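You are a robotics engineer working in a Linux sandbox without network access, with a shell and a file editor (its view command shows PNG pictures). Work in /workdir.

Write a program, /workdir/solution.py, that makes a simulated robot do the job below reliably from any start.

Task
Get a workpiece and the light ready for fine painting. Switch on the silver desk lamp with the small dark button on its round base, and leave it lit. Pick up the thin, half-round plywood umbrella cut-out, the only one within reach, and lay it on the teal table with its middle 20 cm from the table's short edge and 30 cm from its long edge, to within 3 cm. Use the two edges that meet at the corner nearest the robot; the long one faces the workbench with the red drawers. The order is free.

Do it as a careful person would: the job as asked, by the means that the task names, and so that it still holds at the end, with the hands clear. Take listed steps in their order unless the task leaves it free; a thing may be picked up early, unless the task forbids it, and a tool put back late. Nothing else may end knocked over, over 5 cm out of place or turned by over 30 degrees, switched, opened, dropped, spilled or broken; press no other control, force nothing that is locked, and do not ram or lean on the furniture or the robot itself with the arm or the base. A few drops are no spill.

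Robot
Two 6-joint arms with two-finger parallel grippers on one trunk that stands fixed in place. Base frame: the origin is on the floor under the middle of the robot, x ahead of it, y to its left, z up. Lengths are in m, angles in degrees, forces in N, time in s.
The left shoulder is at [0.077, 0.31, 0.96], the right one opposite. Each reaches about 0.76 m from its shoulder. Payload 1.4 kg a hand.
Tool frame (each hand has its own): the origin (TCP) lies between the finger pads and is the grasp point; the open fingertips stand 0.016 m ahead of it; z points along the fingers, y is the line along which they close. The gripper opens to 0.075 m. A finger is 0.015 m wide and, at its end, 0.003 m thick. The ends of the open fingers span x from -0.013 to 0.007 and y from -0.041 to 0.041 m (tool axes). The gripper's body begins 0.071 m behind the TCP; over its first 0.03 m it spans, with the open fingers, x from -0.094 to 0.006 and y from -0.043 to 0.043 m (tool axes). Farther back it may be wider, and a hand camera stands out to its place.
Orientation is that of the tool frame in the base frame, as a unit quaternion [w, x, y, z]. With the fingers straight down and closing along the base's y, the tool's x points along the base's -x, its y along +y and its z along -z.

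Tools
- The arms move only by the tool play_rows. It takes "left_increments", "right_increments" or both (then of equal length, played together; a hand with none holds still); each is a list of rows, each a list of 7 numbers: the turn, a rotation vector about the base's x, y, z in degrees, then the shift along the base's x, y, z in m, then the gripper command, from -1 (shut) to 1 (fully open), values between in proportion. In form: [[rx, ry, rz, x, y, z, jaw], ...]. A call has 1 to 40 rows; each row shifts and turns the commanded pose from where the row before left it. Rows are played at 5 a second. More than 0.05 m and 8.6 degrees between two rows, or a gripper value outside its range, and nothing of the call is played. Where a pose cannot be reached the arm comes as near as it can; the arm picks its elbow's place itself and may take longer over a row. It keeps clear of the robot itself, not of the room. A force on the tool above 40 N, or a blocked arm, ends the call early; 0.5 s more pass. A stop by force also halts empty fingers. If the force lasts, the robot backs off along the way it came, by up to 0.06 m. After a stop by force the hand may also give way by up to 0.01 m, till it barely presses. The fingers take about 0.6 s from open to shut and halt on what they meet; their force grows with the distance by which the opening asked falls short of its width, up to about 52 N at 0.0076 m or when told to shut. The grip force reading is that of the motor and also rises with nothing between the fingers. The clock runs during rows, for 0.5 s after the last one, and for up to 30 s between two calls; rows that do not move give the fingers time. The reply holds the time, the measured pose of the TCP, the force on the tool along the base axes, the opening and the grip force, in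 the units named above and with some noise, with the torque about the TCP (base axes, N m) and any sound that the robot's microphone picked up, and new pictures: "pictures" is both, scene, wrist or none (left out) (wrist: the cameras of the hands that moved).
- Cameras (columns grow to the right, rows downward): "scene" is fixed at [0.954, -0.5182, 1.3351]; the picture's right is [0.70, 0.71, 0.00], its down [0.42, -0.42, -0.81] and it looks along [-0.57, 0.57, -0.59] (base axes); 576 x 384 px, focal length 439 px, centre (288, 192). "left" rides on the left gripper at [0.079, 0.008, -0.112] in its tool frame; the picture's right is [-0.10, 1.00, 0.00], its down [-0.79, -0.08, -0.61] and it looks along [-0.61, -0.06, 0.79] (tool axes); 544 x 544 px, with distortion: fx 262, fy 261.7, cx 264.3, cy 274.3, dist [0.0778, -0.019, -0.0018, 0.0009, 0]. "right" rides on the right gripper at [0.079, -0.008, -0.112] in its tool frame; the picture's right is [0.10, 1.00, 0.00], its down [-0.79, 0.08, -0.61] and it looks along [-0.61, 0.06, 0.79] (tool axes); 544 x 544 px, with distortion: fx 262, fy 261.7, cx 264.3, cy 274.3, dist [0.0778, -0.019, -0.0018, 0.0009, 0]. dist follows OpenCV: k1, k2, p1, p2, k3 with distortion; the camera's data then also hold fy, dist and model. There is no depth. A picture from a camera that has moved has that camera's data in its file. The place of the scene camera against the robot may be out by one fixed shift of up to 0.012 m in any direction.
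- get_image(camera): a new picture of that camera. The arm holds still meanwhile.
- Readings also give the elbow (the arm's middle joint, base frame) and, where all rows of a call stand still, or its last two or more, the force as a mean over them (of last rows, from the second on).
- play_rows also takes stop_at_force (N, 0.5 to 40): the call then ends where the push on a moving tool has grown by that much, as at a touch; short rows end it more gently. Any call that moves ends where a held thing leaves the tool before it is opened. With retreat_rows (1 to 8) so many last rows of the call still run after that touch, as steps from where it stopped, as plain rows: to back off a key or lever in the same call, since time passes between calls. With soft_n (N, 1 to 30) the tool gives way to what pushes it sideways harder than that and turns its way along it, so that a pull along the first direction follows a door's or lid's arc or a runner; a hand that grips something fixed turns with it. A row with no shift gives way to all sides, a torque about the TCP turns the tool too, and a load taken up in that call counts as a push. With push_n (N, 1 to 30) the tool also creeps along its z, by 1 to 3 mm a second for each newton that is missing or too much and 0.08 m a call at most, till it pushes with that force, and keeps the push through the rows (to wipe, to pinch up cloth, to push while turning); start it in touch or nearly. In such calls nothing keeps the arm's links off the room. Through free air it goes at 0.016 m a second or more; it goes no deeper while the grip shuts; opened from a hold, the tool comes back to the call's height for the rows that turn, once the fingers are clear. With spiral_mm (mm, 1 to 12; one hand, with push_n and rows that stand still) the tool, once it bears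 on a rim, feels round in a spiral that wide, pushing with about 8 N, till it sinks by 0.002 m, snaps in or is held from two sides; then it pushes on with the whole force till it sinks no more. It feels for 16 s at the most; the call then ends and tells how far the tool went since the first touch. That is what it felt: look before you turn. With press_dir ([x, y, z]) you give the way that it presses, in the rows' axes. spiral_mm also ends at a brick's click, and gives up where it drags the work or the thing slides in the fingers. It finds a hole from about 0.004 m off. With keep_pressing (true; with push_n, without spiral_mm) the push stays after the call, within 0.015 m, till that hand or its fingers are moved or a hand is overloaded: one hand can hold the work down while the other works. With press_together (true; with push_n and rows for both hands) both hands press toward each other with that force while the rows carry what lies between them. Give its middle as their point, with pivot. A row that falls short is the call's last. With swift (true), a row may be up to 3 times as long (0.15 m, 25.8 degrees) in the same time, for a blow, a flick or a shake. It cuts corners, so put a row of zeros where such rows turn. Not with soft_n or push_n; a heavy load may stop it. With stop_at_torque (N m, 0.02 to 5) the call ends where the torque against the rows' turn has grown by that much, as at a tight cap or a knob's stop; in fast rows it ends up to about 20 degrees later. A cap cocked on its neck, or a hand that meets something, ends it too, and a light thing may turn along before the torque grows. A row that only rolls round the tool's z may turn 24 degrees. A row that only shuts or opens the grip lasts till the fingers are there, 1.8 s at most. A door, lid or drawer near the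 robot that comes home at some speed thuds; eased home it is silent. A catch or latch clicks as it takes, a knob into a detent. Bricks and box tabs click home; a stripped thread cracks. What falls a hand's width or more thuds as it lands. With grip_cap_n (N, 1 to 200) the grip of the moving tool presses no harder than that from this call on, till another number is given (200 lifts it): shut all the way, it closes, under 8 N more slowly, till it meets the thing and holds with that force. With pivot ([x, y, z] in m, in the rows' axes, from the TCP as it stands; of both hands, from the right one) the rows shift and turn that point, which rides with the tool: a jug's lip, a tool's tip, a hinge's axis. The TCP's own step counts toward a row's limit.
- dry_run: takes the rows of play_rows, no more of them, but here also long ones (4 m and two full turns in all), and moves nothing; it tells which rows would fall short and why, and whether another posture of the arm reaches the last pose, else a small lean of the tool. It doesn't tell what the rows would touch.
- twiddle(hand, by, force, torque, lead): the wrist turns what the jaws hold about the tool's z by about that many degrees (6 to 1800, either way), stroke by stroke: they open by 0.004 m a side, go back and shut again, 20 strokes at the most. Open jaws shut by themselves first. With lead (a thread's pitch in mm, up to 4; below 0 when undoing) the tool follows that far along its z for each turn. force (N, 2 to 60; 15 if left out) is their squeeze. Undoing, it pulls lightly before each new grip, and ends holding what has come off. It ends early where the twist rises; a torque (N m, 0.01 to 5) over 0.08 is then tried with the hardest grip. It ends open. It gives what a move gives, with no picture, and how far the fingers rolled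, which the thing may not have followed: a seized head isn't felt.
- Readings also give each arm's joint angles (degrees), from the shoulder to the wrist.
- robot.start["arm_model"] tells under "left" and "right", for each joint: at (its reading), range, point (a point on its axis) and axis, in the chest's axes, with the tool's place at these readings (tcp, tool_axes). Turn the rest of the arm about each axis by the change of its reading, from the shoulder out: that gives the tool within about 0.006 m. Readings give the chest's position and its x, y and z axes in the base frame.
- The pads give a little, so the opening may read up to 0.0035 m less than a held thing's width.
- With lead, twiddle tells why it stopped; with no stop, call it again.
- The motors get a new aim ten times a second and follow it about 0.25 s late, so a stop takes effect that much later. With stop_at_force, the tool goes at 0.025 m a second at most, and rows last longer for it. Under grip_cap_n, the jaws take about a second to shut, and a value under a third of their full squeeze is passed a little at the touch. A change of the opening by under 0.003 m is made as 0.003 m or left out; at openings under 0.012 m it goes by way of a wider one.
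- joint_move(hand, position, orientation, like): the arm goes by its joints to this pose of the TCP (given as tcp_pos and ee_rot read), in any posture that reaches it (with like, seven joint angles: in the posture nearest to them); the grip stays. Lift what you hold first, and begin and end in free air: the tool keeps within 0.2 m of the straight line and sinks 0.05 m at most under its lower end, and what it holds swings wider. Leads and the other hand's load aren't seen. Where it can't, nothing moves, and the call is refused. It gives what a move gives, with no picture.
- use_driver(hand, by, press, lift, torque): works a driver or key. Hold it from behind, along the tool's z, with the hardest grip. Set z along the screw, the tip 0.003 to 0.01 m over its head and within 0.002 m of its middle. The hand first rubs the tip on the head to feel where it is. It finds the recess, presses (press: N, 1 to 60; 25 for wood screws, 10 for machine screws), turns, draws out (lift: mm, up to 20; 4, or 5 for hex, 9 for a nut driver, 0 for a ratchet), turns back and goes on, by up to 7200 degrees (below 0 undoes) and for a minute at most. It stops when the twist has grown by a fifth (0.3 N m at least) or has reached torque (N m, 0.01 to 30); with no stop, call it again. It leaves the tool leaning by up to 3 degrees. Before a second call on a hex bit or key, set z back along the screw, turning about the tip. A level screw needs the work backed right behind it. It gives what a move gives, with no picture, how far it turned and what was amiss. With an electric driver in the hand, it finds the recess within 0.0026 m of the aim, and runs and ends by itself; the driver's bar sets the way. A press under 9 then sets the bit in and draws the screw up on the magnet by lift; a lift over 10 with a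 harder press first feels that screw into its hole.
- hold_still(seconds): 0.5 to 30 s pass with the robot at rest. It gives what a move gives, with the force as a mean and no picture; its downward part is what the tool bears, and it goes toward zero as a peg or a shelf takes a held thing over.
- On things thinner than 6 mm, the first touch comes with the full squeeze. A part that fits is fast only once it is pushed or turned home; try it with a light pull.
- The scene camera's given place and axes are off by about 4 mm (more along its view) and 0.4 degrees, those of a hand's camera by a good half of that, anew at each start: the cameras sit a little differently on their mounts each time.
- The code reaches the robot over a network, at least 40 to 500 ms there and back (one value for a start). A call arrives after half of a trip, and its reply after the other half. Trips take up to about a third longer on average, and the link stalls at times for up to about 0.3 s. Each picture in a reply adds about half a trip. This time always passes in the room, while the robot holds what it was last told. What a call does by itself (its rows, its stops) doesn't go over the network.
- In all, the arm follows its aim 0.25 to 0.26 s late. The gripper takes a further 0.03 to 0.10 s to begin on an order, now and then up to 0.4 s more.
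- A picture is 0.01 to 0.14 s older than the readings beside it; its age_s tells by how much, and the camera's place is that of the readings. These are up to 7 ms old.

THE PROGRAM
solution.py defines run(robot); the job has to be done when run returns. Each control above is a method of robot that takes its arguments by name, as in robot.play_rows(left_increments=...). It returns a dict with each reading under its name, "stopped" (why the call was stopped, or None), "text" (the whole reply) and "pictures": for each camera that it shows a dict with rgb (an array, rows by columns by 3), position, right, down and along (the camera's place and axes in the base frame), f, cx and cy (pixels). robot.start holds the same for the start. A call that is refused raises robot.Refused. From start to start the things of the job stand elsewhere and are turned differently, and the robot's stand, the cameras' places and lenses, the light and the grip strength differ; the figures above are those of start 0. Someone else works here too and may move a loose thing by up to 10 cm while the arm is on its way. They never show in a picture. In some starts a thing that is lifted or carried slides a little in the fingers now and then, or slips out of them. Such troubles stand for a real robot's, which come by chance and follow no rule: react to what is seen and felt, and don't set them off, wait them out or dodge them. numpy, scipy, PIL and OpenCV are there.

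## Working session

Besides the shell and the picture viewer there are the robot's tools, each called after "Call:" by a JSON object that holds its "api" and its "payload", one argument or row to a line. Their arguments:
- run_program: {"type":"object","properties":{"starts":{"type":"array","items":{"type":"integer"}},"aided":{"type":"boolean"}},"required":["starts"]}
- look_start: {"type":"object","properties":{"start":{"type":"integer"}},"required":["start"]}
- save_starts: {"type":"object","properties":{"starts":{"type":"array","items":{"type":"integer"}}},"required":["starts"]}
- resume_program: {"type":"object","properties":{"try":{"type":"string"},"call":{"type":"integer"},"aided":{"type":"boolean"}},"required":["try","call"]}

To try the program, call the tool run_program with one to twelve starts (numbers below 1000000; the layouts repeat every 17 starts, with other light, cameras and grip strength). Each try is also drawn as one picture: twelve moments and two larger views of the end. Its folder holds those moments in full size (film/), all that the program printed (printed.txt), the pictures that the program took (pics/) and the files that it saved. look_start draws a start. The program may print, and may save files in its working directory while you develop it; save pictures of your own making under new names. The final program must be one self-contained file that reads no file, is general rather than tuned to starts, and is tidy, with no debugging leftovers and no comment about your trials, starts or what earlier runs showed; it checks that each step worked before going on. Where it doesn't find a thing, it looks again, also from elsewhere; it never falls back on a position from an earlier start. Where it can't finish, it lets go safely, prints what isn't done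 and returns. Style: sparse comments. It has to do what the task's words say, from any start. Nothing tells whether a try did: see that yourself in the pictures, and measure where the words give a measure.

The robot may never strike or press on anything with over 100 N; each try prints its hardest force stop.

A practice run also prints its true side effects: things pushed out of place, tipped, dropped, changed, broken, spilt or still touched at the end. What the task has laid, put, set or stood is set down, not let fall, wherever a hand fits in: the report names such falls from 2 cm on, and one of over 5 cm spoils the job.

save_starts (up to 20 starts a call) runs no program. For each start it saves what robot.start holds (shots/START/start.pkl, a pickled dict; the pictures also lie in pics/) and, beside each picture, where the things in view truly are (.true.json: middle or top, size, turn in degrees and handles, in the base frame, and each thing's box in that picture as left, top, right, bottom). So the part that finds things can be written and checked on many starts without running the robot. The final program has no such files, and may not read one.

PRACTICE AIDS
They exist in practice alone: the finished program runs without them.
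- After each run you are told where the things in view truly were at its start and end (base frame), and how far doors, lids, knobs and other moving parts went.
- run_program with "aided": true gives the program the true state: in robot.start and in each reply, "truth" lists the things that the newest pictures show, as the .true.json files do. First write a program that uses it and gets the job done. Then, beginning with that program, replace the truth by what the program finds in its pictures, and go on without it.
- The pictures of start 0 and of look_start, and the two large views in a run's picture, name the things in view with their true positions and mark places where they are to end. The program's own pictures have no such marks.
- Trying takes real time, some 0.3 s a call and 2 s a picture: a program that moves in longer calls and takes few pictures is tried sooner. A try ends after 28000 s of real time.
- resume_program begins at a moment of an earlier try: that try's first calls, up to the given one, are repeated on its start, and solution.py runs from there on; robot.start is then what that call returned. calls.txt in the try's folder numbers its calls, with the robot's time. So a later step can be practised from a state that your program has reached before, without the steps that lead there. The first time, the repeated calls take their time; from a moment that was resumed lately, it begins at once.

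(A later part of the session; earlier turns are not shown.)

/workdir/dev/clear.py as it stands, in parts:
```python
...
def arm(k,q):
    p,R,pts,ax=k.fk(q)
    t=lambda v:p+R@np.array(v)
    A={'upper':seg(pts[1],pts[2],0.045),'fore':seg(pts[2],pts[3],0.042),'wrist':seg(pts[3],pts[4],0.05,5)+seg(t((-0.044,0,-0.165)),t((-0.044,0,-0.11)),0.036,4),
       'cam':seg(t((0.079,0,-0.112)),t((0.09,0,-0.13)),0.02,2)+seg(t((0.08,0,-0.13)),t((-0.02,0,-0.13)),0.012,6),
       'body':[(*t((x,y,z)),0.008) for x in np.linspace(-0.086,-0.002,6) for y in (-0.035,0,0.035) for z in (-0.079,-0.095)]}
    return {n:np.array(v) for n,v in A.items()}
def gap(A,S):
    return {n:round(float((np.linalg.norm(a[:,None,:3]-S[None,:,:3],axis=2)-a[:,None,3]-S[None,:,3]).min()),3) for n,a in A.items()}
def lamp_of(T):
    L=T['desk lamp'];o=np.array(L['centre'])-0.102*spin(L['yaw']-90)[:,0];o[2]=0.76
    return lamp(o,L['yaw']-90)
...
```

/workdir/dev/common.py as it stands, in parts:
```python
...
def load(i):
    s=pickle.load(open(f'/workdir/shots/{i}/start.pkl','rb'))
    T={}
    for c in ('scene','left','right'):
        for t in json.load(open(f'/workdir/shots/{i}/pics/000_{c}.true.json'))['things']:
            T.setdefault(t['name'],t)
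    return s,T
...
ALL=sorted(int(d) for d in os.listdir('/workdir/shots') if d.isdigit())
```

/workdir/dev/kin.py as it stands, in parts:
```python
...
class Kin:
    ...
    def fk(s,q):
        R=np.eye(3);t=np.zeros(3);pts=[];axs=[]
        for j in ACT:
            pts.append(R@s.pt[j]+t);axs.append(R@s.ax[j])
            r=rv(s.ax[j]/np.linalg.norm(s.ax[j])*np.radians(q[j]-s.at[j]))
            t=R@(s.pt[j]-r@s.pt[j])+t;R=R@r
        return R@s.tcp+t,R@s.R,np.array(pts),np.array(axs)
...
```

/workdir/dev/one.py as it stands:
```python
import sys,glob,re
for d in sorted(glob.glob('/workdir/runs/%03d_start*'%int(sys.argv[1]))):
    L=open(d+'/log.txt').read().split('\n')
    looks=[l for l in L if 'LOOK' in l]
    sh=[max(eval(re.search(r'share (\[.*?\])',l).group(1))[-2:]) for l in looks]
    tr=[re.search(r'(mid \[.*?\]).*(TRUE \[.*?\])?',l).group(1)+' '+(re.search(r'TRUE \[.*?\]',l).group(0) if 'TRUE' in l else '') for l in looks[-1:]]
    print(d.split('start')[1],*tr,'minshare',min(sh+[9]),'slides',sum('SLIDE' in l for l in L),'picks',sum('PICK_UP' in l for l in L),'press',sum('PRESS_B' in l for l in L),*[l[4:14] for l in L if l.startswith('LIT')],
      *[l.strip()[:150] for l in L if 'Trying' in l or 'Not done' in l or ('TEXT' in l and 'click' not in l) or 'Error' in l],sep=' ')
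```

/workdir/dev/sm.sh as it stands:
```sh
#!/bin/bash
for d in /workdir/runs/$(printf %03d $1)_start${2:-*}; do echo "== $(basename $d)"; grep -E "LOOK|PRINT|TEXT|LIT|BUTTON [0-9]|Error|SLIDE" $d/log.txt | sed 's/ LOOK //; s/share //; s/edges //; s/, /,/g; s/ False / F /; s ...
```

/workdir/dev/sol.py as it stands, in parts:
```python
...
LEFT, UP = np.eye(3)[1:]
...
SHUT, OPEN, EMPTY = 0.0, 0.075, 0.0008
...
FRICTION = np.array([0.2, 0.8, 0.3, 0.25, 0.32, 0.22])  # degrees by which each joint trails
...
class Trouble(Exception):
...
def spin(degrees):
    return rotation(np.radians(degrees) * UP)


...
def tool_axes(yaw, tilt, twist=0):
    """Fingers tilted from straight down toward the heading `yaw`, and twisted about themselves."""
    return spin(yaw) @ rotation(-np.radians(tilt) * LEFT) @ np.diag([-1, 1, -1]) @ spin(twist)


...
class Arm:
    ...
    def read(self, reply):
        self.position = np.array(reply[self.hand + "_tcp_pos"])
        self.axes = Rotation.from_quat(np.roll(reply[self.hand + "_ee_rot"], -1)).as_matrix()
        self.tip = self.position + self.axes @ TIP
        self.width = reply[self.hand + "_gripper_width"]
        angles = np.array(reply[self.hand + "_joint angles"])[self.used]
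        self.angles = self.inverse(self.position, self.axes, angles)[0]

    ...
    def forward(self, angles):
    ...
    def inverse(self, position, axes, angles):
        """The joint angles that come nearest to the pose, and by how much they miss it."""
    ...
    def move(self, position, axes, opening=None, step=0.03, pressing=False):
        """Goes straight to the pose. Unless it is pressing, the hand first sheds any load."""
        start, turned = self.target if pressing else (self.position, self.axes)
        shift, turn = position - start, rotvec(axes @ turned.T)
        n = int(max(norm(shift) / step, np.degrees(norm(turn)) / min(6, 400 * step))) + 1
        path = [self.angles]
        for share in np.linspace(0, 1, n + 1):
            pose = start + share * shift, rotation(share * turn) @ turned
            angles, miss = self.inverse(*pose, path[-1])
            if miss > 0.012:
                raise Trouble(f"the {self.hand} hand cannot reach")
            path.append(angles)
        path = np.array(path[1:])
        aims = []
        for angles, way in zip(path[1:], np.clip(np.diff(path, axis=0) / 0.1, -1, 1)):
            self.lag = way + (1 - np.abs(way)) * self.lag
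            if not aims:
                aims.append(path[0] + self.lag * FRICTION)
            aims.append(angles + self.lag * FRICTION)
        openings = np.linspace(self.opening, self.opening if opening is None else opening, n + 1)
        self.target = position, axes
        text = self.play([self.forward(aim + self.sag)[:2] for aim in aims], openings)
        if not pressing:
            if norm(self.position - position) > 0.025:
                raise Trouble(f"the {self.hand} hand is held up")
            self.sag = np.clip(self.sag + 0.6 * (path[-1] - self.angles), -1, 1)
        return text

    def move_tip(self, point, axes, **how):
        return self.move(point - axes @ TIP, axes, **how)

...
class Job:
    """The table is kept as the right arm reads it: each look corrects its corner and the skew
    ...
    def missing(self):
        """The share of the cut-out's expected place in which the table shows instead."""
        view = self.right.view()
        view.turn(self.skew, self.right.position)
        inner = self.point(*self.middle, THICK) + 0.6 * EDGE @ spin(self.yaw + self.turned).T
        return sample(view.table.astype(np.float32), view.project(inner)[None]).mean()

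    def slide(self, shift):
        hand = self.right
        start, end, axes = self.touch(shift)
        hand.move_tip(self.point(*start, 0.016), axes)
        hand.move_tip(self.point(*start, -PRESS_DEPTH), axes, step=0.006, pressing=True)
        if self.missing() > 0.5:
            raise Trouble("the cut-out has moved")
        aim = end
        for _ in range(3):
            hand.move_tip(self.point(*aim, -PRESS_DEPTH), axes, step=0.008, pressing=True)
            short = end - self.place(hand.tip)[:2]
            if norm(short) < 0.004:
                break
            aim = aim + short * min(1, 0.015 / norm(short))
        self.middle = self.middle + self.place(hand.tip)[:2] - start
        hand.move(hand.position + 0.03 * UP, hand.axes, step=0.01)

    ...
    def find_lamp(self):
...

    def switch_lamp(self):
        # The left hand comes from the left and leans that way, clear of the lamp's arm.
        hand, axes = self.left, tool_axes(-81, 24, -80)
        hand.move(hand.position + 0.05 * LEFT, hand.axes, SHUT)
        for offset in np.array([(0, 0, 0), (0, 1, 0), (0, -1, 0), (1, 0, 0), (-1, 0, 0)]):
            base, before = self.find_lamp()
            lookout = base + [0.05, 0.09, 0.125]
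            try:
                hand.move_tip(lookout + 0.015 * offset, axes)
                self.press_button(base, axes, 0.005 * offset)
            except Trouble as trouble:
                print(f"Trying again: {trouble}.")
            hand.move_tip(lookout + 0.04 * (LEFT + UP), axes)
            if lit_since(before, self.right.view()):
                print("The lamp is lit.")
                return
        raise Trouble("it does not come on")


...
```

View /workdir/out/a.png

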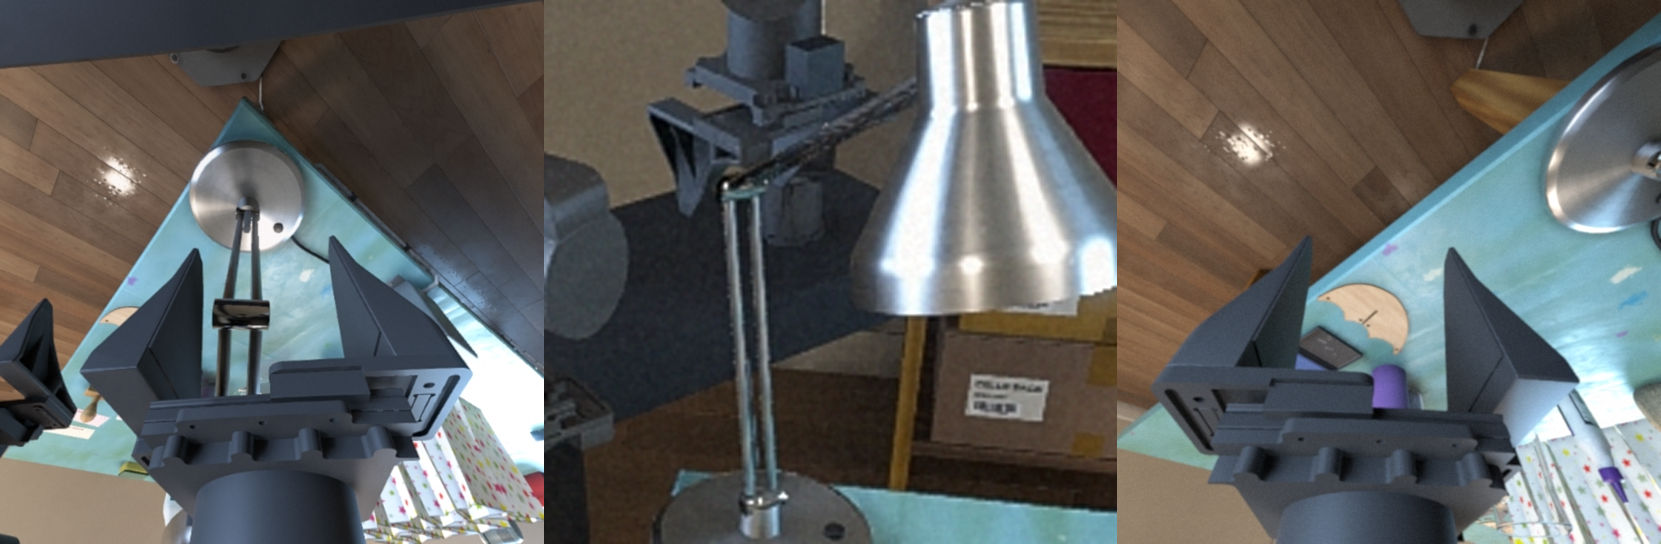

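```bash
cd /workdir/dev; python3 - <<'E'
s=open('sol.py').read()
def rep(a,b):
    global s
    assert s.count(a)==1,a
    s=s.replace(a,b)
rep("if self.missing() > 0.5:","if self.missing() > 0.3:")
rep("""        self.target = position, axes
        text = self.play([self.forward(aim + self.sag)[:2] for aim in aims], openings)
        if not pressing:
            if norm(self.position - position) > 0.025:
                raise Trouble(f"the {self.hand} hand is held up")
""","""        poses = [self.forward(aim + self.sag)[:2] for aim in aims]
        self.target = position, axes
        text = self.play(poses, openings)
        if not pressing:
            if norm(self.position - position) > 0.025:
                self.play(poses[::-1], openings[::-1])
                raise Trouble(f"the {self.hand} hand is held up")
""")
rep("""    def switch_lamp(self):
        # The left hand comes from the left and leans that way, clear of the lamp's arm.
        hand, axes = self.left, tool_axes(-81, 24, -80)
        hand.move(hand.position + 0.05 * LEFT, hand.axes, SHUT)
        for offset in np.array([(0, 0, 0), (0, 1, 0), (0, -1, 0), (1, 0, 0), (-1, 0, 0)]):
            base, before = self.find_lamp()
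            lookout""","""    def clear_lamp(self, base):
        \"\"\"Takes the left hand aside, first backward if its fingers may straddle the lamp's arm.\"\"\"
        hand = self.left
        ahead, aside, _ = hand.position - base
        if ahead < -0.04 and aside < 0.07:
            hand.move(hand.position + [-0.04, 0.007, 0], hand.axes, step=0.01)
        hand.move(hand.position + max(0.05, 0.14 - aside) * LEFT, hand.axes, SHUT)

    def switch_lamp(self):
        # The left hand comes from the left and leans that way, clear of the lamp's arm.
        hand, axes = self.left, tool_axes(-81, 24, -80)
        self.clear_lamp(self.find_lamp()[0])
        for offset in np.array([(0, 0, 0), (0, 1, 0), (0, -1, 0), (1, 0, 0), (-1, 0, 0)]):
            base, before = self.find_lamp()
            lookout""")
open('sol.py','w').write(s)
E
cat > t20.py <<'E'
from common import *
import clear,sol
from clear import seg,gap,lamp_of,spin
from kin import Kin
rng=np.random.default_rng(0)
def parts(k,q,w):
    A=clear.arm(k,q);p,R,_,_=k.fk(q)
    A['fing']=np.array([(*(p+R@[x*(0.016-z)/0.08,s*(w/2+0.003),z]),0.004) for s in(-1,1) for z in np.linspace(0.016,-0.064,6) for x in (0,-0.03,-0.06)])
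    return A
class Rob: pass
def sim(s,T,tcp=None):
    r=Rob();r.start=s;j=sol.Job(r);h=j.left;k=Kin(s,'left');Lp=lamp_of(T);Lp[:48,3]=0.012
    if tcp is not None:
        q,m=h.inverse(tcp,h.axes,h.angles)
        if m>0.003: return None
        h.angles=q;h.position,h.axes,_=h.forward(q)
    L=T['desk lamp'];base=np.array(L['centre'])-0.102*spin(L['yaw']-90)[:,0];base[2]=0.76
    def g(q,w):
        Q=np.array(k.at,float)
        if len(Q)==7: Q[h.used]=q
        else: Q=q
        d=gap(parts(k,Q,w),Lp);n=min(d,key=d.get);return d[n],n
    g0=g(h.angles,0.075)
    if tcp is not None and g0[0]<0.002: return None
    G=[];p0=h.position-base
    def play(poses,ops):
        gs=[]
        for (p,R),w in zip(poses,ops):
            h.angles=h.inverse(p,R,h.angles)[0];gs.append(g(h.angles,w))
        G.append(min(gs[1:]));h.position,h.axes=h.forward(h.angles)[:2];h.opening=ops[-1];return ''
    h.play=play;sol.FRICTION[:]=0
    try:
        j.clear_lamp(base);h.move_tip(base+[0.05,0.09,0.125],sol.tool_axes(-81,24,-80),step=0.015)
    except sol.Trouble as t: return (-1,p0.round(3),g0,str(t),G)
    return (min(x[0] for x in G)-min(g0[0],0.015),p0.round(3),g0,G)
D={i:load(i) for i in ALL};R=[]
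for i,(s,T) in D.items():
    R.append((*sim(s,T),i))
for r in sorted(R,key=lambda r:r[0])[:5]: print(r)
print([r for r in R if r[-1]==150])
tabs={tuple(np.round(T['craft table']['centre'],2)):i for i,(s,T) in D.items()};print(tabs)
R=[]
for n in range(2500):
    i=list(tabs.values())[n%len(tabs)]
    r=sim(*D[i],rng.uniform([0.25,0.08,0.94],[0.45,0.2,1.03]) if n%3 else rng.uniform([0.25,0.08,0.99],[0.3,0.14,1.03]))
    if r: R.append(r)
print(len(R),sum(r[0]<0 for r in R),sum(r[0]==-1 for r in R))
for r in sorted(R,key=lambda r:r[0])[:14]: print(r)
E
time python3 t20.py
```

```text
(0.002, array([-0.073,  0.021,  0.266]), (0.013, 'fing'), [(0.015, 'fing'), (0.031, 'fing'), (0.078, 'body')], 150)
(0.008, array([-0.096,  0.07 ,  0.258]), (0.017, 'fing'), [(0.023, 'fing'), (0.066, 'body'), (0.076, 'body')], 119)
(0.016, array([0.039, 0.074, 0.185]), (0.015, 'wrist'), [(0.031, 'wrist'), (0.073, 'wrist')], 109)
(0.017, array([0.061, 0.07 , 0.228]), (0.016, 'body'), [(0.032, 'body'), (0.074, 'body')], 6)
(0.017, array([0.057, 0.078, 0.185]), (0.008, 'wrist'), [(0.025, 'wrist'), (0.068, 'wrist')], 113)
[(0.002, array([-0.073,  0.021,  0.266]), (0.013, 'fing'), [(0.015, 'fing'), (0.031, 'fing'), (0.078, 'body')], 150)]
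{(np.float64(1.53), np.float64(0.38), np.float64(0.74)): 153, (np.float64(1.5), np.float64(0.41), np.float64(0.74)): 154, (np.float64(1.43), np.float64(0.41), np.float64(0.74)): 159, (np.float64(1.46), np.float64(0.38), np.float64(0.74)): 157, (np.float64(1.46), np.float64(0.31), np.float64(0.74)): 146}
1096 1 0
(-0.001, array([-0.072,  0.064,  0.237]), (0.002, 'fing'), [(0.001, 'fing'), (0.046, 'body'), (0.077, 'body')])
(0.0, array([-0.096,  0.064,  0.192]), (0.002, 'body'), [(0.002, 'fing'), (0.034, 'body'), (0.076, 'body')])
(0.0, array([-0.07 ,  0.066,  0.238]), (0.003, 'fing'), [(0.003, 'fing'), (0.047, 'body'), (0.077, 'body')])
(0.0, array([-0.072,  0.068,  0.235]), (0.005, 'fing'), [(0.005, 'fing'), (0.047, 'body'), (0.077, 'body')])
(0.0, array([-0.087,  0.067,  0.186]), (0.004, 'fing'), [(0.004, 'fing'), (0.035, 'body'), (0.076, 'body')])
(0.001, array([-0.09 ,  0.067,  0.206]), (0.004, 'fing'), [(0.005, 'fing'), (0.038, 'body'), (0.076, 'body')])
(0.001, array([-0.043,  0.069,  0.232]), (0.006, 'fing'), [(0.007, 'fing'), (0.046, 'body'), (0.079, 'body')])
(0.001, array([-0.067,  0.067,  0.226]), (0.003, 'fing'), [(0.004, 'fing'), (0.042, 'body'), (0.077, 'body')])
(0.001, array([-0.069,  0.067,  0.192]), (0.004, 'fing'), [(0.005, 'fing'), (0.036, 'body'), (0.077, 'body')])
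(0.001, array([-0.048,  0.069,  0.235]), (0.006, 'fing'), [(0.007, 'fing'), (0.047, 'body'), (0.079, 'body')])
(0.001, array([-0.053,  0.07 ,  0.233]), (0.006, 'fing'), [(0.007, 'fing'), (0.046, 'body'), (0.078, 'body')])
(0.001, array([-0.051,  0.066,  0.257]), (0.003, 'fing'), [(0.004, 'fing'), (0.05, 'fing'), (0.079, 'body')])
(0.001, array([-0.091,  0.066,  0.19 ]), (0.003, 'body'), [(0.004, 'body'), (0.034, 'body'), (0.076, 'body')])
(0.001, array([-0.081,  0.068,  0.191]), (0.004, 'body'), [(0.005, 'fing'), (0.035, 'body'), (0.076, 'body')])
real	1m26.051s
user	1m24.896s
sys	0m0.320s
```

```bash
cd /workdir/dev; python3 - <<'E'
s=open('sol.py').read()
def rep(a,b):
    global s
    assert s.count(a)==1,a
    s=s.replace(a,b)
rep("""        self.clear_lamp(self.find_lamp()[0])
""","")
rep("""            base, before = self.find_lamp()
""","""            base, before = self.find_lamp()
            self.clear_lamp(base)
""")
open('sol.py','w').write(s)
E
awk 'length>100{print FILENAME": "FNR}' sol.py; cat ../solution.py
```

```text
import sys
sys.path.insert(0,'/workdir/dev')
import dbg
dbg.PICS=False
run=dbg.run
```

Call:
{"api": "run_program", "payload": {
  "starts": [225,150,119,37,115,145,236,237,238,239,240,241],
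  "aided": true
}}

```text
start 225: the program ran to its end; ended at 102 s after 51 calls; force stops 0; side effects: none; picture: runs/031_start225/film.png
truly, at the start (base frame, m): desk lamp switch middle [0.368, 0.108, 0.782], slid to -0.0 (shut 0.0, open 0.002); wooden umbrella middle [0.592, -0.17, 0.761], turned 45.0 degrees; craft table middle [1.461, 0.377, 0.739], turned 45.0 degrees; desk lamp middle [0.431, 0.05, 0.988], turned 80.0 degrees; desk lamp cord middle [0.511, 0.241, 0.768]; art brush middle [0.747, -0.149, 0.853], turned 44.0 degrees; art brush middle [0.756, -0.158, 0.853], turned 46.0 degrees; ink pad middle [0.707, -0.283, 0.768], turned 45.0 degrees; brush pot middle [0.764, -0.142, 0.818], turned 45.0 degrees; desk lamp plug middle [0.588, 0.331, 0.845], turned 45.0 degrees
truly, at the end (base frame, m): desk lamp switch middle [0.368, 0.108, 0.782], slid to -0.0 (shut 0.0, open 0.002); wooden umbrella middle [0.561, 0.008, 0.761], turned 44.0 degrees; craft table middle [1.461, 0.377, 0.739], turned 45.0 degrees; desk lamp middle [0.431, 0.05, 0.988], turned 80.0 degrees; desk lamp cord middle [0.511, 0.241, 0.768]; desk lamp plug middle [0.588, 0.331, 0.845], turned 45.0 degrees; art brush middle [0.747, -0.149, 0.853], turned 43.0 degrees; art brush middle [0.756, -0.158, 0.853], turned 47.0 degrees; brush pot middle [0.764, -0.142, 0.818], turned 45.0 degrees; ink pad middle [0.707, -0.283, 0.768], turned 45.0 degrees; glue bottle middle [0.785, 0.219, 0.847], turned 55.0 degrees; water jug middle [0.778, 0.042, 0.865], turned -115.0 degrees; ball of twine middle [0.764, 0.382, 0.795], turned 45.0 degrees
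truly, parts that move: desk lamp switch slides from 0 (shut) to 2 (open) mm: -0 at the start, -0 to 2 on the way, -0 at the end
The cut-out lies 20.0 cm from the short edge and 29.7 cm from the long edge.
The lamp is lit.

start 150: the program ran to its end; ended at 86 s after 50 calls; force stops 0; side effects: none; picture: runs/031_start150/film.png
truly, at the start (base frame, m): desk lamp switch middle [0.368, 0.108, 0.782], slid to -0.0 (shut 0.0, open 0.002); wooden umbrella middle [0.576, -0.185, 0.761], turned 45.0 degrees; craft table middle [1.461, 0.377, 0.739], turned 45.0 degrees; desk lamp middle [0.431, 0.05, 0.988], turned 80.0 degrees; desk lamp cord middle [0.511, 0.241, 0.768]; art brush middle [0.747, -0.149, 0.853], turned 44.0 degrees; art brush middle [0.756, -0.158, 0.853], turned 46.0 degrees; ink pad middle [0.707, -0.283, 0.768], turned 45.0 degrees; brush pot middle [0.764, -0.142, 0.818], turned 45.0 degrees; desk lamp plug middle [0.588, 0.331, 0.845], turned 45.0 degrees
truly, at the end (base frame, m): desk lamp switch middle [0.368, 0.108, 0.782], slid to -0.0 (shut 0.0, open 0.002); wooden umbrella middle [0.552, -0.002, 0.761], turned 44.0 degrees; craft table middle [1.461, 0.377, 0.739], turned 45.0 degrees; desk lamp middle [0.431, 0.05, 0.988], turned 80.0 degrees; desk lamp cord middle [0.511, 0.241, 0.768]; desk lamp plug middle [0.588, 0.331, 0.845], turned 45.0 degrees; art brush middle [0.747, -0.149, 0.853], turned 43.0 degrees; art brush middle [0.756, -0.158, 0.853], turned 47.0 degrees; brush pot middle [0.764, -0.142, 0.818], turned 45.0 degrees; ink pad middle [0.707, -0.283, 0.768], turned 45.0 degrees; glue bottle middle [0.785, 0.219, 0.847], turned 55.0 degrees; water jug middle [0.778, 0.042, 0.865],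 turned -115.0 degrees
truly, parts that move: desk lamp switch slides from 0 (shut) to 2 (open) mm: -0 at the start, -0 to 1 on the way, -0 at the end
The cut-out lies 18.7 cm from the short edge and 29.7 cm from the long edge.
The lamp is lit.

start 119: the program ran to its end; ended at 90 s after 49 calls; force stops 0; side effects: none; picture: runs/031_start119/film.png
truly, at the start (base frame, m): desk lamp switch middle [0.439, 0.108, 0.782], slid to -0.0 (shut 0.0, open 0.002); wooden umbrella middle [0.657, -0.201, 0.761], turned 45.0 degrees; craft table middle [1.532, 0.377, 0.739], turned 45.0 degrees; desk lamp middle [0.501, 0.05, 0.988], turned 80.0 degrees; desk lamp cord middle [0.581, 0.241, 0.768]; desk lamp plug middle [0.659, 0.331, 0.845], turned 45.0 degrees
truly, at the end (base frame, m): desk lamp switch middle [0.439, 0.108, 0.782], slid to -0.0 (shut 0.0, open 0.002); wooden umbrella middle [0.641, 0.015, 0.761], turned 45.0 degrees; craft table middle [1.532, 0.377, 0.739], turned 45.0 degrees; desk lamp middle [0.501, 0.05, 0.988], turned 80.0 degrees; desk lamp cord middle [0.581, 0.241, 0.768]; desk lamp plug middle [0.659, 0.331, 0.845], turned 45.0 degrees; art brush middle [0.818, -0.149, 0.853], turned 43.0 degrees; art brush middle [0.827, -0.158, 0.853], turned 47.0 degrees; brush pot middle [0.834, -0.142, 0.818], turned 45.0 degrees; ink pad middle [0.778, -0.283, 0.768], turned 45.0 degrees; glue bottle middle [0.856, 0.219, 0.847], turned 55.0 degrees; water jug middle [0.849, 0.042, 0.865], turned -115.0 degrees; ball of twine middle [0.834, 0.382, 0.795], turned 45.0 degrees
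truly, parts that move: desk lamp switch slides from 0 (shut) to 2 (open) mm: -0 at the start, -0 to 1.2 on the way, -0 at the end
The cut-out lies 21.3 cm from the short edge and 29.8 cm from the long edge.
The lamp is lit.

start 37: the program ran to its end; ended at 89 s after 51 calls; force stops 0; side effects: none; picture: runs/031_start37/film.png
truly, at the start (base frame, m): desk lamp switch middle [0.368, 0.108, 0.782], slid to -0.0 (shut 0.0, open 0.002); wooden umbrella middle [0.6, -0.154, 0.761], turned 45.0 degrees; craft table middle [1.461, 0.377, 0.739], turned 45.0 degrees; desk lamp middle [0.431, 0.05, 0.988], turned 80.0 degrees; desk lamp cord middle [0.511, 0.241, 0.768]; desk lamp plug middle [0.588, 0.331, 0.845], turned 45.0 degrees; art brush middle [0.747, -0.149, 0.853], turned 44.0 degrees; art brush middle [0.756, -0.158, 0.853], turned 46.0 degrees; ink pad middle [0.707, -0.283, 0.768], turned 45.0 degrees; water jug middle [0.778, 0.042, 0.865], turned -115.0 degrees; brush pot middle [0.764, -0.142, 0.818], turned 45.0 degrees; glue bottle middle [0.785, 0.219, 0.847], turned 55.0 degrees
truly, at the end (base frame, m): desk lamp switch middle [0.368, 0.108, 0.782], slid to -0.0 (shut 0.0, open 0.002); wooden umbrella middle [0.554, 0.0, 0.761], turned 44.0 degrees; craft table middle [1.461, 0.377, 0.739], turned 45.0 degrees; desk lamp middle [0.431, 0.05, 0.988], turned 80.0 degrees; desk lamp cord middle [0.511, 0.241, 0.768]; desk lamp plug middle [0.588, 0.331, 0.845], turned 45.0 degrees; art brush middle [0.747, -0.149, 0.853], turned 43.0 degrees; art brush middle [0.756, -0.158, 0.853], turned 47.0 degrees; brush pot middle [0.764, -0.142, 0.818], turned 45.0 degrees; ink pad middle [0.707, -0.283, 0.768], turned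 45.0 degrees; glue bottle middle [0.785, 0.219, 0.847], turned 55.0 degrees; water jug middle [0.778, 0.042, 0.865], turned -115.0 degrees
truly, parts that move: desk lamp switch slides from 0 (shut) to 2 (open) mm: -0 at the start, -0 to 0.8 on the way, -0 at the end
The cut-out lies 19.0 cm from the short edge and 29.8 cm from the long edge.
The lamp is lit.

start 115: the program ran to its end; ended at 91 s after 49 calls; force stops 0; side effects: none; picture: runs/031_start115/film.png
truly, at the start (base frame, m): desk lamp switch middle [0.403, 0.143, 0.782], slid to -0.0 (shut 0.0, open 0.002); wooden umbrella middle [0.643, -0.122, 0.761], turned 45.0 degrees; craft table middle [1.496, 0.413, 0.739], turned 45.0 degrees; desk lamp middle [0.466, 0.085, 0.988], turned 80.0 degrees; desk lamp cord middle [0.546, 0.277, 0.768]; desk lamp plug middle [0.624, 0.366, 0.845], turned 45.0 degrees
truly, at the end (base frame, m): desk lamp switch middle [0.403, 0.143, 0.782], slid to -0.0 (shut 0.0, open 0.002); wooden umbrella middle [0.606, 0.042, 0.761], turned 45.0 degrees; craft table middle [1.496, 0.413, 0.739], turned 45.0 degrees; desk lamp middle [0.466, 0.085, 0.988], turned 80.0 degrees; desk lamp cord middle [0.546, 0.277, 0.768]; desk lamp plug middle [0.624, 0.366, 0.845], turned 45.0 degrees; art brush middle [0.782, -0.114, 0.853], turned 43.0 degrees; art brush middle [0.791, -0.123, 0.853], turned 47.0 degrees; brush pot middle [0.799, -0.106, 0.818], turned 45.0 degrees; ink pad middle [0.743, -0.248, 0.768], turned 45.0 degrees; glue bottle middle [0.82, 0.254, 0.847], turned 55.0 degrees; water jug middle [0.813, 0.078, 0.865], turned -115.0 degrees; ball of twine middle [0.799, 0.417, 0.795], turned 45.0 degrees
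truly, parts that move: desk lamp switch slides from 0 (shut) to 2 (open) mm: -0 at the start, -0 to 0.9 on the way, -0 at the end
The cut-out lies 20.6 cm from the short edge and 30.4 cm from the long edge.
The lamp is lit.

start 145: the program ran to its end; ended at 88 s after 54 calls; force stops 0; side effects: none; picture: runs/031_start145/film.png
truly, at the start (base frame, m): desk lamp switch middle [0.333, 0.143, 0.782], slid to -0.0 (shut 0.0, open 0.002); wooden umbrella middle [0.603, -0.082, 0.761], turned 45.0 degrees; craft table middle [1.426, 0.413, 0.739], turned 45.0 degrees; desk lamp middle [0.395, 0.085, 0.988], turned 80.0 degrees; desk lamp cord middle [0.475, 0.277, 0.768]; desk lamp plug middle [0.553, 0.366, 0.845], turned 45.0 degrees; art brush middle [0.712, -0.114, 0.853], turned 44.0 degrees; art brush middle [0.721, -0.123, 0.853], turned 46.0 degrees; brush pot middle [0.728, -0.106, 0.818], turned 45.0 degrees; glue bottle middle [0.75, 0.254, 0.847], turned 55.0 degrees; ink pad middle [0.672, -0.248, 0.768], turned 45.0 degrees; water jug middle [0.742, 0.078, 0.865], turned -115.0 degrees
truly, at the end (base frame, m): desk lamp switch middle [0.333, 0.143, 0.782], slid to -0.0 (shut 0.0, open 0.002); wooden umbrella middle [0.523, 0.042, 0.761], turned 42.0 degrees; craft table middle [1.426, 0.413, 0.739], turned 45.0 degrees; desk lamp middle [0.395, 0.085, 0.988], turned 80.0 degrees; desk lamp cord middle [0.475, 0.277, 0.768]; desk lamp plug middle [0.553, 0.366, 0.845], turned 45.0 degrees; art brush middle [0.712, -0.114, 0.853], turned 43.0 degrees; art brush middle [0.721, -0.123, 0.853], turned 47.0 degrees; brush pot middle [0.728, -0.106, 0.818], turned 45.0 degrees; ink pad middle [0.672, -0.248, 0.768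], turned 45.0 degrees; glue bottle middle [0.75, 0.254, 0.847], turned 55.0 degrees; water jug middle [0.742, 0.078, 0.865], turned -115.0 degrees; ball of twine middle [0.728, 0.417, 0.795], turned 45.0 degrees
truly, parts that move: desk lamp switch slides from 0 (shut) to 2 (open) mm: -0 at the start, -0 to 0.8 on the way, -0 at the end
The cut-out lies 19.7 cm from the short edge and 29.6 cm from the long edge.
The lamp is lit.

start 236: the program ran to its end; ended at 88 s after 50 calls; force stops 0; side effects: none; picture: runs/031_start236/film.png
truly, at the start (base frame, m): desk lamp switch middle [0.333, 0.143, 0.782], slid to -0.0 (shut 0.0, open 0.002); wooden umbrella middle [0.576, -0.112, 0.761], turned 45.0 degrees; craft table middle [1.426, 0.413, 0.739], turned 45.0 degrees; desk lamp cord middle [0.475, 0.277, 0.768]; desk lamp plug middle [0.553, 0.366, 0.845], turned 45.0 degrees; desk lamp middle [0.395, 0.085, 0.988], turned 80.0 degrees; glue bottle middle [0.75, 0.254, 0.847], turned 55.0 degrees; ball of twine middle [0.728, 0.417, 0.795], turned 45.0 degrees; art brush middle [0.712, -0.114, 0.853], turned 44.0 degrees; art brush middle [0.721, -0.123, 0.853], turned 46.0 degrees; water jug middle [0.742, 0.078, 0.865], turned -115.0 degrees; brush pot middle [0.728, -0.106, 0.818], turned 45.0 degrees; ink pad middle [0.672, -0.248, 0.768], turned 45.0 degrees
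truly, at the end (base frame, m): desk lamp switch middle [0.333, 0.143, 0.782], slid to -0.0 (shut 0.0, open 0.002); wooden umbrella middle [0.531, 0.04, 0.761], turned 46.0 degrees; craft table middle [1.426, 0.413, 0.739], turned 45.0 degrees; desk lamp middle [0.395, 0.085, 0.988], turned 80.0 degrees; desk lamp cord middle [0.475, 0.277, 0.768]; desk lamp plug middle [0.553, 0.366, 0.845], turned 45.0 degrees; art brush middle [0.712, -0.114, 0.853], turned 43.0 degrees; art brush middle [0.721, -0.123, 0.853], turned 47.0 degrees; brush pot middle [0.728, -0.106, 0.818], turned 45.0 degrees; ink pad middle [0.672, -0.248, 0.768], turned 45.0 degrees; glue bottle middle [0.75, 0.254, 0.847], turned 55.0 degrees; water jug middle [0.742, 0.078, 0.865], turned -115.0 degrees
truly, parts that move: desk lamp switch slides from 0 (shut) to 2 (open) mm: -0 at the start, -0 to 1.3 on the way, -0 at the end
The cut-out lies 20.2 cm from the short edge and 30.3 cm from the long edge.
The lamp is lit.

start 237: the program ran to its end; ended at 112 s after 63 calls; force stops 0; side effects: none; picture: runs/031_start237/film.png
truly, at the start (base frame, m): desk lamp switch middle [0.333, 0.143, 0.782], slid to -0.0 (shut 0.0, open 0.002); wooden umbrella middle [0.552, -0.159, 0.761], turned 45.0 degrees; craft table middle [1.426, 0.413, 0.739], turned 45.0 degrees; desk lamp middle [0.395, 0.085, 0.988], turned 80.0 degrees; desk lamp cord middle [0.475, 0.277, 0.768]; desk lamp plug middle [0.553, 0.366, 0.845], turned 45.0 degrees; art brush middle [0.712, -0.114, 0.853], turned 44.0 degrees; art brush middle [0.721, -0.123, 0.853], turned 46.0 degrees; ink pad middle [0.672, -0.248, 0.768], turned 45.0 degrees; water jug middle [0.742, 0.078, 0.865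], turned -115.0 degrees; glue bottle middle [0.75, 0.254, 0.847], turned 55.0 degrees; brush pot middle [0.728, -0.106, 0.818], turned 45.0 degrees; rubber stamp middle [0.771, -0.347, 0.799], turned 45.0 degrees
truly, at the end (base frame, m): desk lamp switch middle [0.333, 0.143, 0.782], slid to -0.0 (shut 0.0, open 0.002); wooden umbrella middle [0.516, 0.048, 0.761], turned 43.0 degrees; craft table middle [1.426, 0.413, 0.739], turned 45.0 degrees; desk lamp middle [0.395, 0.085, 0.988], turned 80.0 degrees; desk lamp cord middle [0.475, 0.277, 0.768]; desk lamp plug middle [0.553, 0.366, 0.845], turned 45.0 degrees; art brush middle [0.712, -0.114, 0.853], turned 43.0 degrees; art brush middle [0.721, -0.123, 0.853], turned 47.0 degrees; brush pot middle [0.728, -0.106, 0.818], turned 45.0 degrees; ink pad middle [0.672, -0.248, 0.768], turned 45.0 degrees; glue bottle middle [0.75, 0.254, 0.847], turned 55.0 degrees; water jug middle [0.742, 0.078, 0.865], turned -115.0 degrees; ball of twine middle [0.728, 0.417, 0.795], turned 45.0 degrees
truly, parts that move: desk lamp switch slides from 0 (shut) to 2 (open) mm: -0 at the start, -0 to 1 on the way, -0 at the end
The cut-out lies 19.6 cm from the short edge and 28.8 cm from the long edge.
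The lamp is lit.

start 238: the program ran to its end; ended at 122 s after 57 calls; force stops 0; side effects: none; picture: runs/031_start238/film.png
truly, at the start (base frame, m): desk lamp switch middle [0.439, 0.108, 0.782], slid to -0.0 (shut 0.0, open 0.002); wooden umbrella middle [0.657, -0.201, 0.761], turned 45.0 degrees; craft table middle [1.532, 0.377, 0.739], turned 45.0 degrees; desk lamp middle [0.501, 0.05, 0.988], turned 80.0 degrees; desk lamp cord middle [0.581, 0.241, 0.768]; desk lamp plug middle [0.659, 0.331, 0.845], turned 45.0 degrees
truly, at the end (base frame, m): desk lamp switch middle [0.439, 0.108, 0.782], slid to -0.0 (shut 0.0, open 0.002); wooden umbrella middle [0.641, 0.012, 0.761], turned 39.0 degrees; craft table middle [1.532, 0.377, 0.739], turned 45.0 degrees; desk lamp middle [0.501, 0.05, 0.988], turned 80.0 degrees; desk lamp cord middle [0.581, 0.241, 0.768]; desk lamp plug middle [0.659, 0.331, 0.845], turned 45.0 degrees; art brush middle [0.818, -0.149, 0.853], turned 43.0 degrees; art brush middle [0.827, -0.158, 0.853], turned 47.0 degrees; brush pot middle [0.834, -0.142, 0.818], turned 45.0 degrees; ink pad middle [0.778, -0.283, 0.768], turned 45.0 degrees; glue bottle middle [0.856, 0.219, 0.847], turned 55.0 degrees; water jug middle [0.849, 0.042, 0.865], turned -115.0 degrees
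truly, parts that move: desk lamp switch slides from 0 (shut) to 2 (open) mm: -0 at the start, -0 to 2 on the way, -0 at the end
Trying again: the cut-out is not seen lying flat.
The cut-out lies 21.0 cm from the short edge and 29.9 cm from the long edge.
The lamp is lit.

start 239: the program ran to its end; ended at 103 s after 54 calls; force stops 0; side effects: none; picture: runs/031_start239/film.png
truly, at the start (base frame, m): desk lamp switch middle [0.403, 0.143, 0.782], slid to -0.0 (shut 0.0, open 0.002); wooden umbrella middle [0.607, -0.151, 0.761], turned 45.0 degrees; craft table middle [1.496, 0.413, 0.739], turned 45.0 degrees; desk lamp middle [0.466, 0.085, 0.988], turned 80.0 degrees; desk lamp cord middle [0.546, 0.277, 0.768]; desk lamp plug middle [0.624, 0.366, 0.845], turned 45.0 degrees
truly, at the end (base frame, m): desk lamp switch middle [0.403, 0.143, 0.782], slid to -0.0 (shut 0.0, open 0.002); wooden umbrella middle [0.605, 0.043, 0.761], turned 44.0 degrees; craft table middle [1.496, 0.413, 0.739], turned 45.0 degrees; desk lamp middle [0.466, 0.085, 0.988], turned 80.0 degrees; desk lamp cord middle [0.546, 0.277, 0.768]; desk lamp plug middle [0.624, 0.366, 0.845], turned 45.0 degrees; art brush middle [0.782, -0.114, 0.853], turned 43.0 degrees; art brush middle [0.791, -0.123, 0.853], turned 47.0 degrees; brush pot middle [0.799, -0.106, 0.818], turned 45.0 degrees; ink pad middle [0.743, -0.248, 0.768], turned 45.0 degrees; glue bottle middle [0.82, 0.254, 0.847], turned 55.0 degrees; water jug middle [0.813, 0.078, 0.865], turned -115.0 degrees
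truly, parts that move: desk lamp switch slides from 0 (shut) to 2 (open) mm: -0 at the start, -0 to 1.4 on the way, -0 at the end
The cut-out lies 20.7 cm from the short edge and 30.2 cm from the long edge.
The lamp is lit.

start 240: the program ran to its end; ended at 102 s after 51 calls; force stops 0; side effects: none; picture: runs/031_start240/film.png
truly, at the start (base frame, m): desk lamp switch middle [0.332, 0.144, 0.782], slid to -0.0 (shut 0.0, open 0.002); wooden umbrella middle [0.563, -0.134, 0.761], turned 45.0 degrees; craft table middle [1.426, 0.413, 0.739], turned 45.0 degrees; desk lamp middle [0.395, 0.085, 0.988], turned 80.0 degrees; desk lamp cord middle [0.475, 0.277, 0.768]; desk lamp plug middle [0.553, 0.366, 0.845], turned 45.0 degrees
truly, at the end (base frame, m): desk lamp switch middle [0.332, 0.143, 0.782], slid to -0.0 (shut 0.0, open 0.002); wooden umbrella middle [0.53, 0.037, 0.761], turned 45.0 degrees; craft table middle [1.426, 0.413, 0.739], turned 45.0 degrees; desk lamp middle [0.395, 0.085, 0.988], turned 80.0 degrees; desk lamp cord middle [0.475, 0.277, 0.768]; desk lamp plug middle [0.553, 0.366, 0.845], turned 45.0 degrees; art brush middle [0.712, -0.114, 0.853], turned 43.0 degrees; art brush middle [0.721, -0.123, 0.853], turned 47.0 degrees; brush pot middle [0.728, -0.106, 0.818], turned 45.0 degrees; ink pad middle [0.672, -0.248, 0.768], turned 45.0 degrees; glue bottle middle [0.75, 0.255, 0.847], turned 55.0 degrees; water jug middle [0.742, 0.078, 0.865], turned -115.0 degrees
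truly, parts that move: desk lamp switch slides from 0 (shut) to 2 (open) mm: -0 at the start, -0 to 2 on the way, -0 at the end
The cut-out lies 19.9 cm from the short edge and 30.4 cm from the long edge.
The lamp is lit.

start 241: the program ran to its end; ended at 96 s after 51 calls; force stops 0; side effects: none; picture: runs/031_start241/film.png
truly, at the start (base frame, m): desk lamp switch middle [0.368, 0.108, 0.782], slid to -0.0 (shut 0.0, open 0.002); wooden umbrella middle [0.6, -0.154, 0.761], turned 45.0 degrees; craft table middle [1.461, 0.377, 0.739], turned 45.0 degrees; desk lamp middle [0.431, 0.05, 0.988], turned 80.0 degrees; desk lamp cord middle [0.511, 0.241, 0.768]; desk lamp plug middle [0.588, 0.331, 0.845], turned 45.0 degrees; water jug middle [0.778, 0.042, 0.865], turned -115.0 degrees; glue bottle middle [0.785, 0.219, 0.847], turned 55.0 degrees
truly, at the end (base frame, m): desk lamp switch middle [0.368, 0.108, 0.782], slid to -0.0 (shut 0.0, open 0.002); wooden umbrella middle [0.555, -0.002, 0.761], turned 43.0 degrees; craft table middle [1.461, 0.377, 0.739], turned 45.0 degrees; desk lamp middle [0.431, 0.05, 0.988], turned 80.0 degrees; desk lamp cord middle [0.511, 0.241, 0.768]; desk lamp plug middle [0.588, 0.331, 0.845], turned 45.0 degrees; art brush middle [0.747, -0.149, 0.853], turned 43.0 degrees; art brush middle [0.756, -0.158, 0.853], turned 47.0 degrees; brush pot middle [0.764, -0.142, 0.818], turned 45.0 degrees; ink pad middle [0.707, -0.283, 0.768], turned 45.0 degrees; water jug middle [0.778, 0.042, 0.865], turned -115.0 degrees
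truly, parts that move: desk lamp switch slides from 0 (shut) to 2 (open) mm: -0 at the start, -0 to 1.5 on the way, -0 at the end
The cut-out lies 19.0 cm from the short edge and 29.9 cm from the long edge.
The lamp is lit.
```

```bash
cd /workdir; python3 dev/one.py 31; grep -h MISSING runs/031_*/log.txt | sort | uniq -c; bash dev/sm.sh 31 238 | head -14; grep -B1 -A5 "^BASE" runs/031_start225/log.txt | cut -c1-120; grep -h "^LIT" runs/03[01]*/log.txt | sort | head -3
```

```text
115 mid [206 304] TRUE [208 307 1] minshare 0.76 slides 1 picks 1 press 1 True 0.73 
119 mid [213 298] TRUE [214 300 1] minshare 0.73 slides 1 picks 1 press 1 True 0.72 
145 mid [197 296] TRUE [199 298 1] minshare 0.82 slides 1 picks 1 press 1 True 0.76 
150 mid [187 297] TRUE [189 299 1] minshare 0.75 slides 1 picks 1 press 1 True 0.74 
225 mid [200 297] TRUE [203 299 1] minshare 0.8 slides 1 picks 1 press 1 True 0.75 
236 mid [202 303] TRUE [203 305 1] minshare 0.79 slides 1 picks 1 press 1 True 0.76 
237 mid [196 288] TRUE [198 289 1] minshare 0.71 slides 2 picks 1 press 1 True 0.76 
238 mid [210 299] TRUE [212 302 1] minshare 0.78 slides 1 picks 1 press 1 True 0.75  PRINT Trying again: the cut-out is not seen lying flat.
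239 mid [207 302] TRUE [208 306 1] minshare 0.76 slides 1 picks 1 press 1 True 0.74 
240 mid [199 304] TRUE [201 306 1] minshare 0.75 slides 1 picks 1 press 1 True 0.77 
241 mid [190 299] TRUE [191 301 1] minshare 0.81 slides 1 picks 1 press 1 True 0.75 
37 mid [190 298] TRUE [192 299 1] minshare 0.8 slides 1 picks 1 press 1 True 0.75 
      6 MISSING 0.00
      1 MISSING 0.01
      1 MISSING 0.02
      2 MISSING 0.03
      2 MISSING 0.05
      1 MISSING 0.15
== 031_start238
2 [0.01,0.98] [514,95] T mid [71 467] y-0.0 TRUE [73 464 1] y0.0 t0 skew [ 1.8 -1.7  2.4] dc [-4 -1 -6]
4 [0.8,0.8] [270] T mid [69 464] y-0.1 TRUE [73 464 1] y0.0 t0 skew [ 1.4 -1.4  2.4] dc [3 -1 -4]
PRINT Trying again: the cut-out is not seen lying flat.
9 [0.02,0.48,0.03,0.96] [538,73] T mid [156 434] y-7.0 TRUE [157 431 1] y-7.0 t0 skew [ 1.9 -1.6  2. ] dc [-3 -2 -6]
11 [0.93,0.93] [189] T mid [155 432] y-7.1 TRUE [157 431 1] y-7.0 t0 skew [ 1.8 -0.6  2. ] dc [3 -2 -4]
13 [0.77,0.78] [180] T mid [154 432] y-7.1 TRUE [157 431 1] y-7.0 t0 skew [ 1.5 -0.7  2. ] dc [4 -2 -4]
SLIDE [-110 0]
21 [0.94,0.94] [311] T mid [47 433] y-7.0 TRUE [50 431 1] y-7.0 t0 skew [ 1.6 -1.3  2. ] dc [3 -2 -4]
23 [0.94,0.94] [257] T mid [46 433] y-7.0 TRUE [50 431 1] y-7.0 t0 skew [ 0.4 -3.7  2.1] dc [3 -2 -6]
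38 [0.0,0.81] [538,78] T mid [210 299] y-7.0 TRUE [212 302 1] y-6.0 t0 skew [ 1.7 -1.7  1.9] dc [-5 5 -4]
PRINT The cut-out lies 21.0 cm from the short edge and 29.9 cm from the long edge.
 BUTTON 43 [2 -7 -1]
 BUTTON 45 [-2 -7 -1]
   32 r at [-32 300 186] err [-2 0 -4] rot [-0.4  0.2  0. ] F [-3.7, -0.4, -1.0] w 0.0000 sag [ 0.1  0.3 -0.5  0.1 -0.2 
BASE [78 93 0]
   34 l at [21 -14 263] err [1 -2 -1] rot [-0.3 -0.5 -0.2] F [2.2, -1.0, 2.3] w 0.0750 sag [ 0.1  0.2 -0.2  0.  -0.1  0.
   35 l at [102 -93 262] err [1 1 -1] rot [-0.6 -1.1  0.2] F [2.2, -1.7, 2.0] w 0.0000 sag [ 0.2  0.4  0.   0.  -0.1  0.
   36 l at [177 56 136] err [-4 -3 -4] rot [0.5 1.2 0.3] F [-3.9, -0.4, -0.1] w 0.0000 sag [ 0.   0.3 -0.3 -0.1 -0.3 -0.
PRESS_BUTTON 
 BUTTON 37 [4 -4 -1]
LIT True 0.72 [0.06 0.16 0.22 0.26]
LIT True 0.72 [0.06 0.17 0.21 0.26]
LIT True 0.73 [0.06 0.16 0.23 0.28]
```

```bash
cd /workdir; grep -B1 -E "MISSING 0.1" runs/03[01]_*/log.txt | cut -c1-170; grep -A6 "Trying" runs/031_start238/log.txt | cut -c1-120; ls runs/031_start238/pics | grep png | head -8 | tr '\n' ' '; python3 - <<'E'
import glob,re,cv2,numpy as np
ims=[]
def pic(d,call):
    calls=[int(l.split()[0]) for l in open(d+'/calls.txt') if 'get_image' in l]
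    pics=[p for p in sorted(glob.glob(d+'/pics/*.png')) if '/000_' not in p]
    return cv2.imread(dict(zip(calls,pics))[call])
for d in sorted(glob.glob('runs/03[01]_*')):
    L=open(d+'/log.txt').read().split('\n')
    for i,l in enumerate(L):
        if l.startswith('MISSING 0.1'): ims.append(pic(d,int(L[i-1].split()[0])+1))
d='runs/031_start238'
calls=[int(l.split()[0]) for l in open(d+'/calls.txt') if 'get_image' in l];print(calls)
ims+=[pic(d,calls[2]),pic(d,calls[3])]
cv2.imwrite('out/a.png',np.vstack([np.hstack(ims[:2]),np.hstack(ims[2:4])]))
E
```

```text
runs/030_start235/log.txt-    8 r at [98 394 16] err [11 5 17] rot [ 1.2 -2.8  0.1] F [-2.4, -0.5, 4.6] w 0.0000 sag [ 0.1 -0.2 -0.4  0.4  0.2  0.1] P 
runs/030_start235/log.txt:MISSING 0.11
--
runs/031_start150/log.txt-    8 r at [59 443 15] err [11 5 16] rot [ 0.9 -3.2  0.3] F [-3.0, -1.0, 5.3] w 0.0000 sag [-0.   0.1 -0.3 -0.1 -0.1  0. ] P 
runs/031_start150/log.txt:MISSING 0.15
PRINT Trying again: the cut-out is not seen lying flat.
WITHDRAW 
    7 r at [31 443 103] err [1 1 4] rot [-0.3 -0.7 -0.2] F [3.2, 0.0, -1.1] w 0.0000 sag [-0.1  0.2 -0.2  0.2 -0.2  0.1]
SURVEY 
    8 r at [-30 300 192] err [-0 0 2] rot [ 0.4 -0.  -0. ] F [2.9, 0.9, -0.7] w 0.0000 sag [ 0.   0.3 -0.1  0.1  0.   0.
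 LOOK 9 share [0.02, 0.48, 0.03, 0.96] edges [538, 73] True mid [156 434] y-7.0 TRUE [157 431 1] y-7.0 t0 skew [ 1.9 -1.
   10 r at [117 416 71] err [-1 -1 -3] rot [-0.2  0.2  0. ] F [-4.3, -1.4, 1.7] w 0.0000 sag [ 0.   0.3 -0.5  0.3 -0.   
000_left.png 000_right.png 000_scene.png 002_right.png 005_right.png 007_right.png 012_right.png 015_right.png [2, 4, 6, 9, 11, 13, 16, 21, 23, 38, 40, 43, 45, 47, 57]
```

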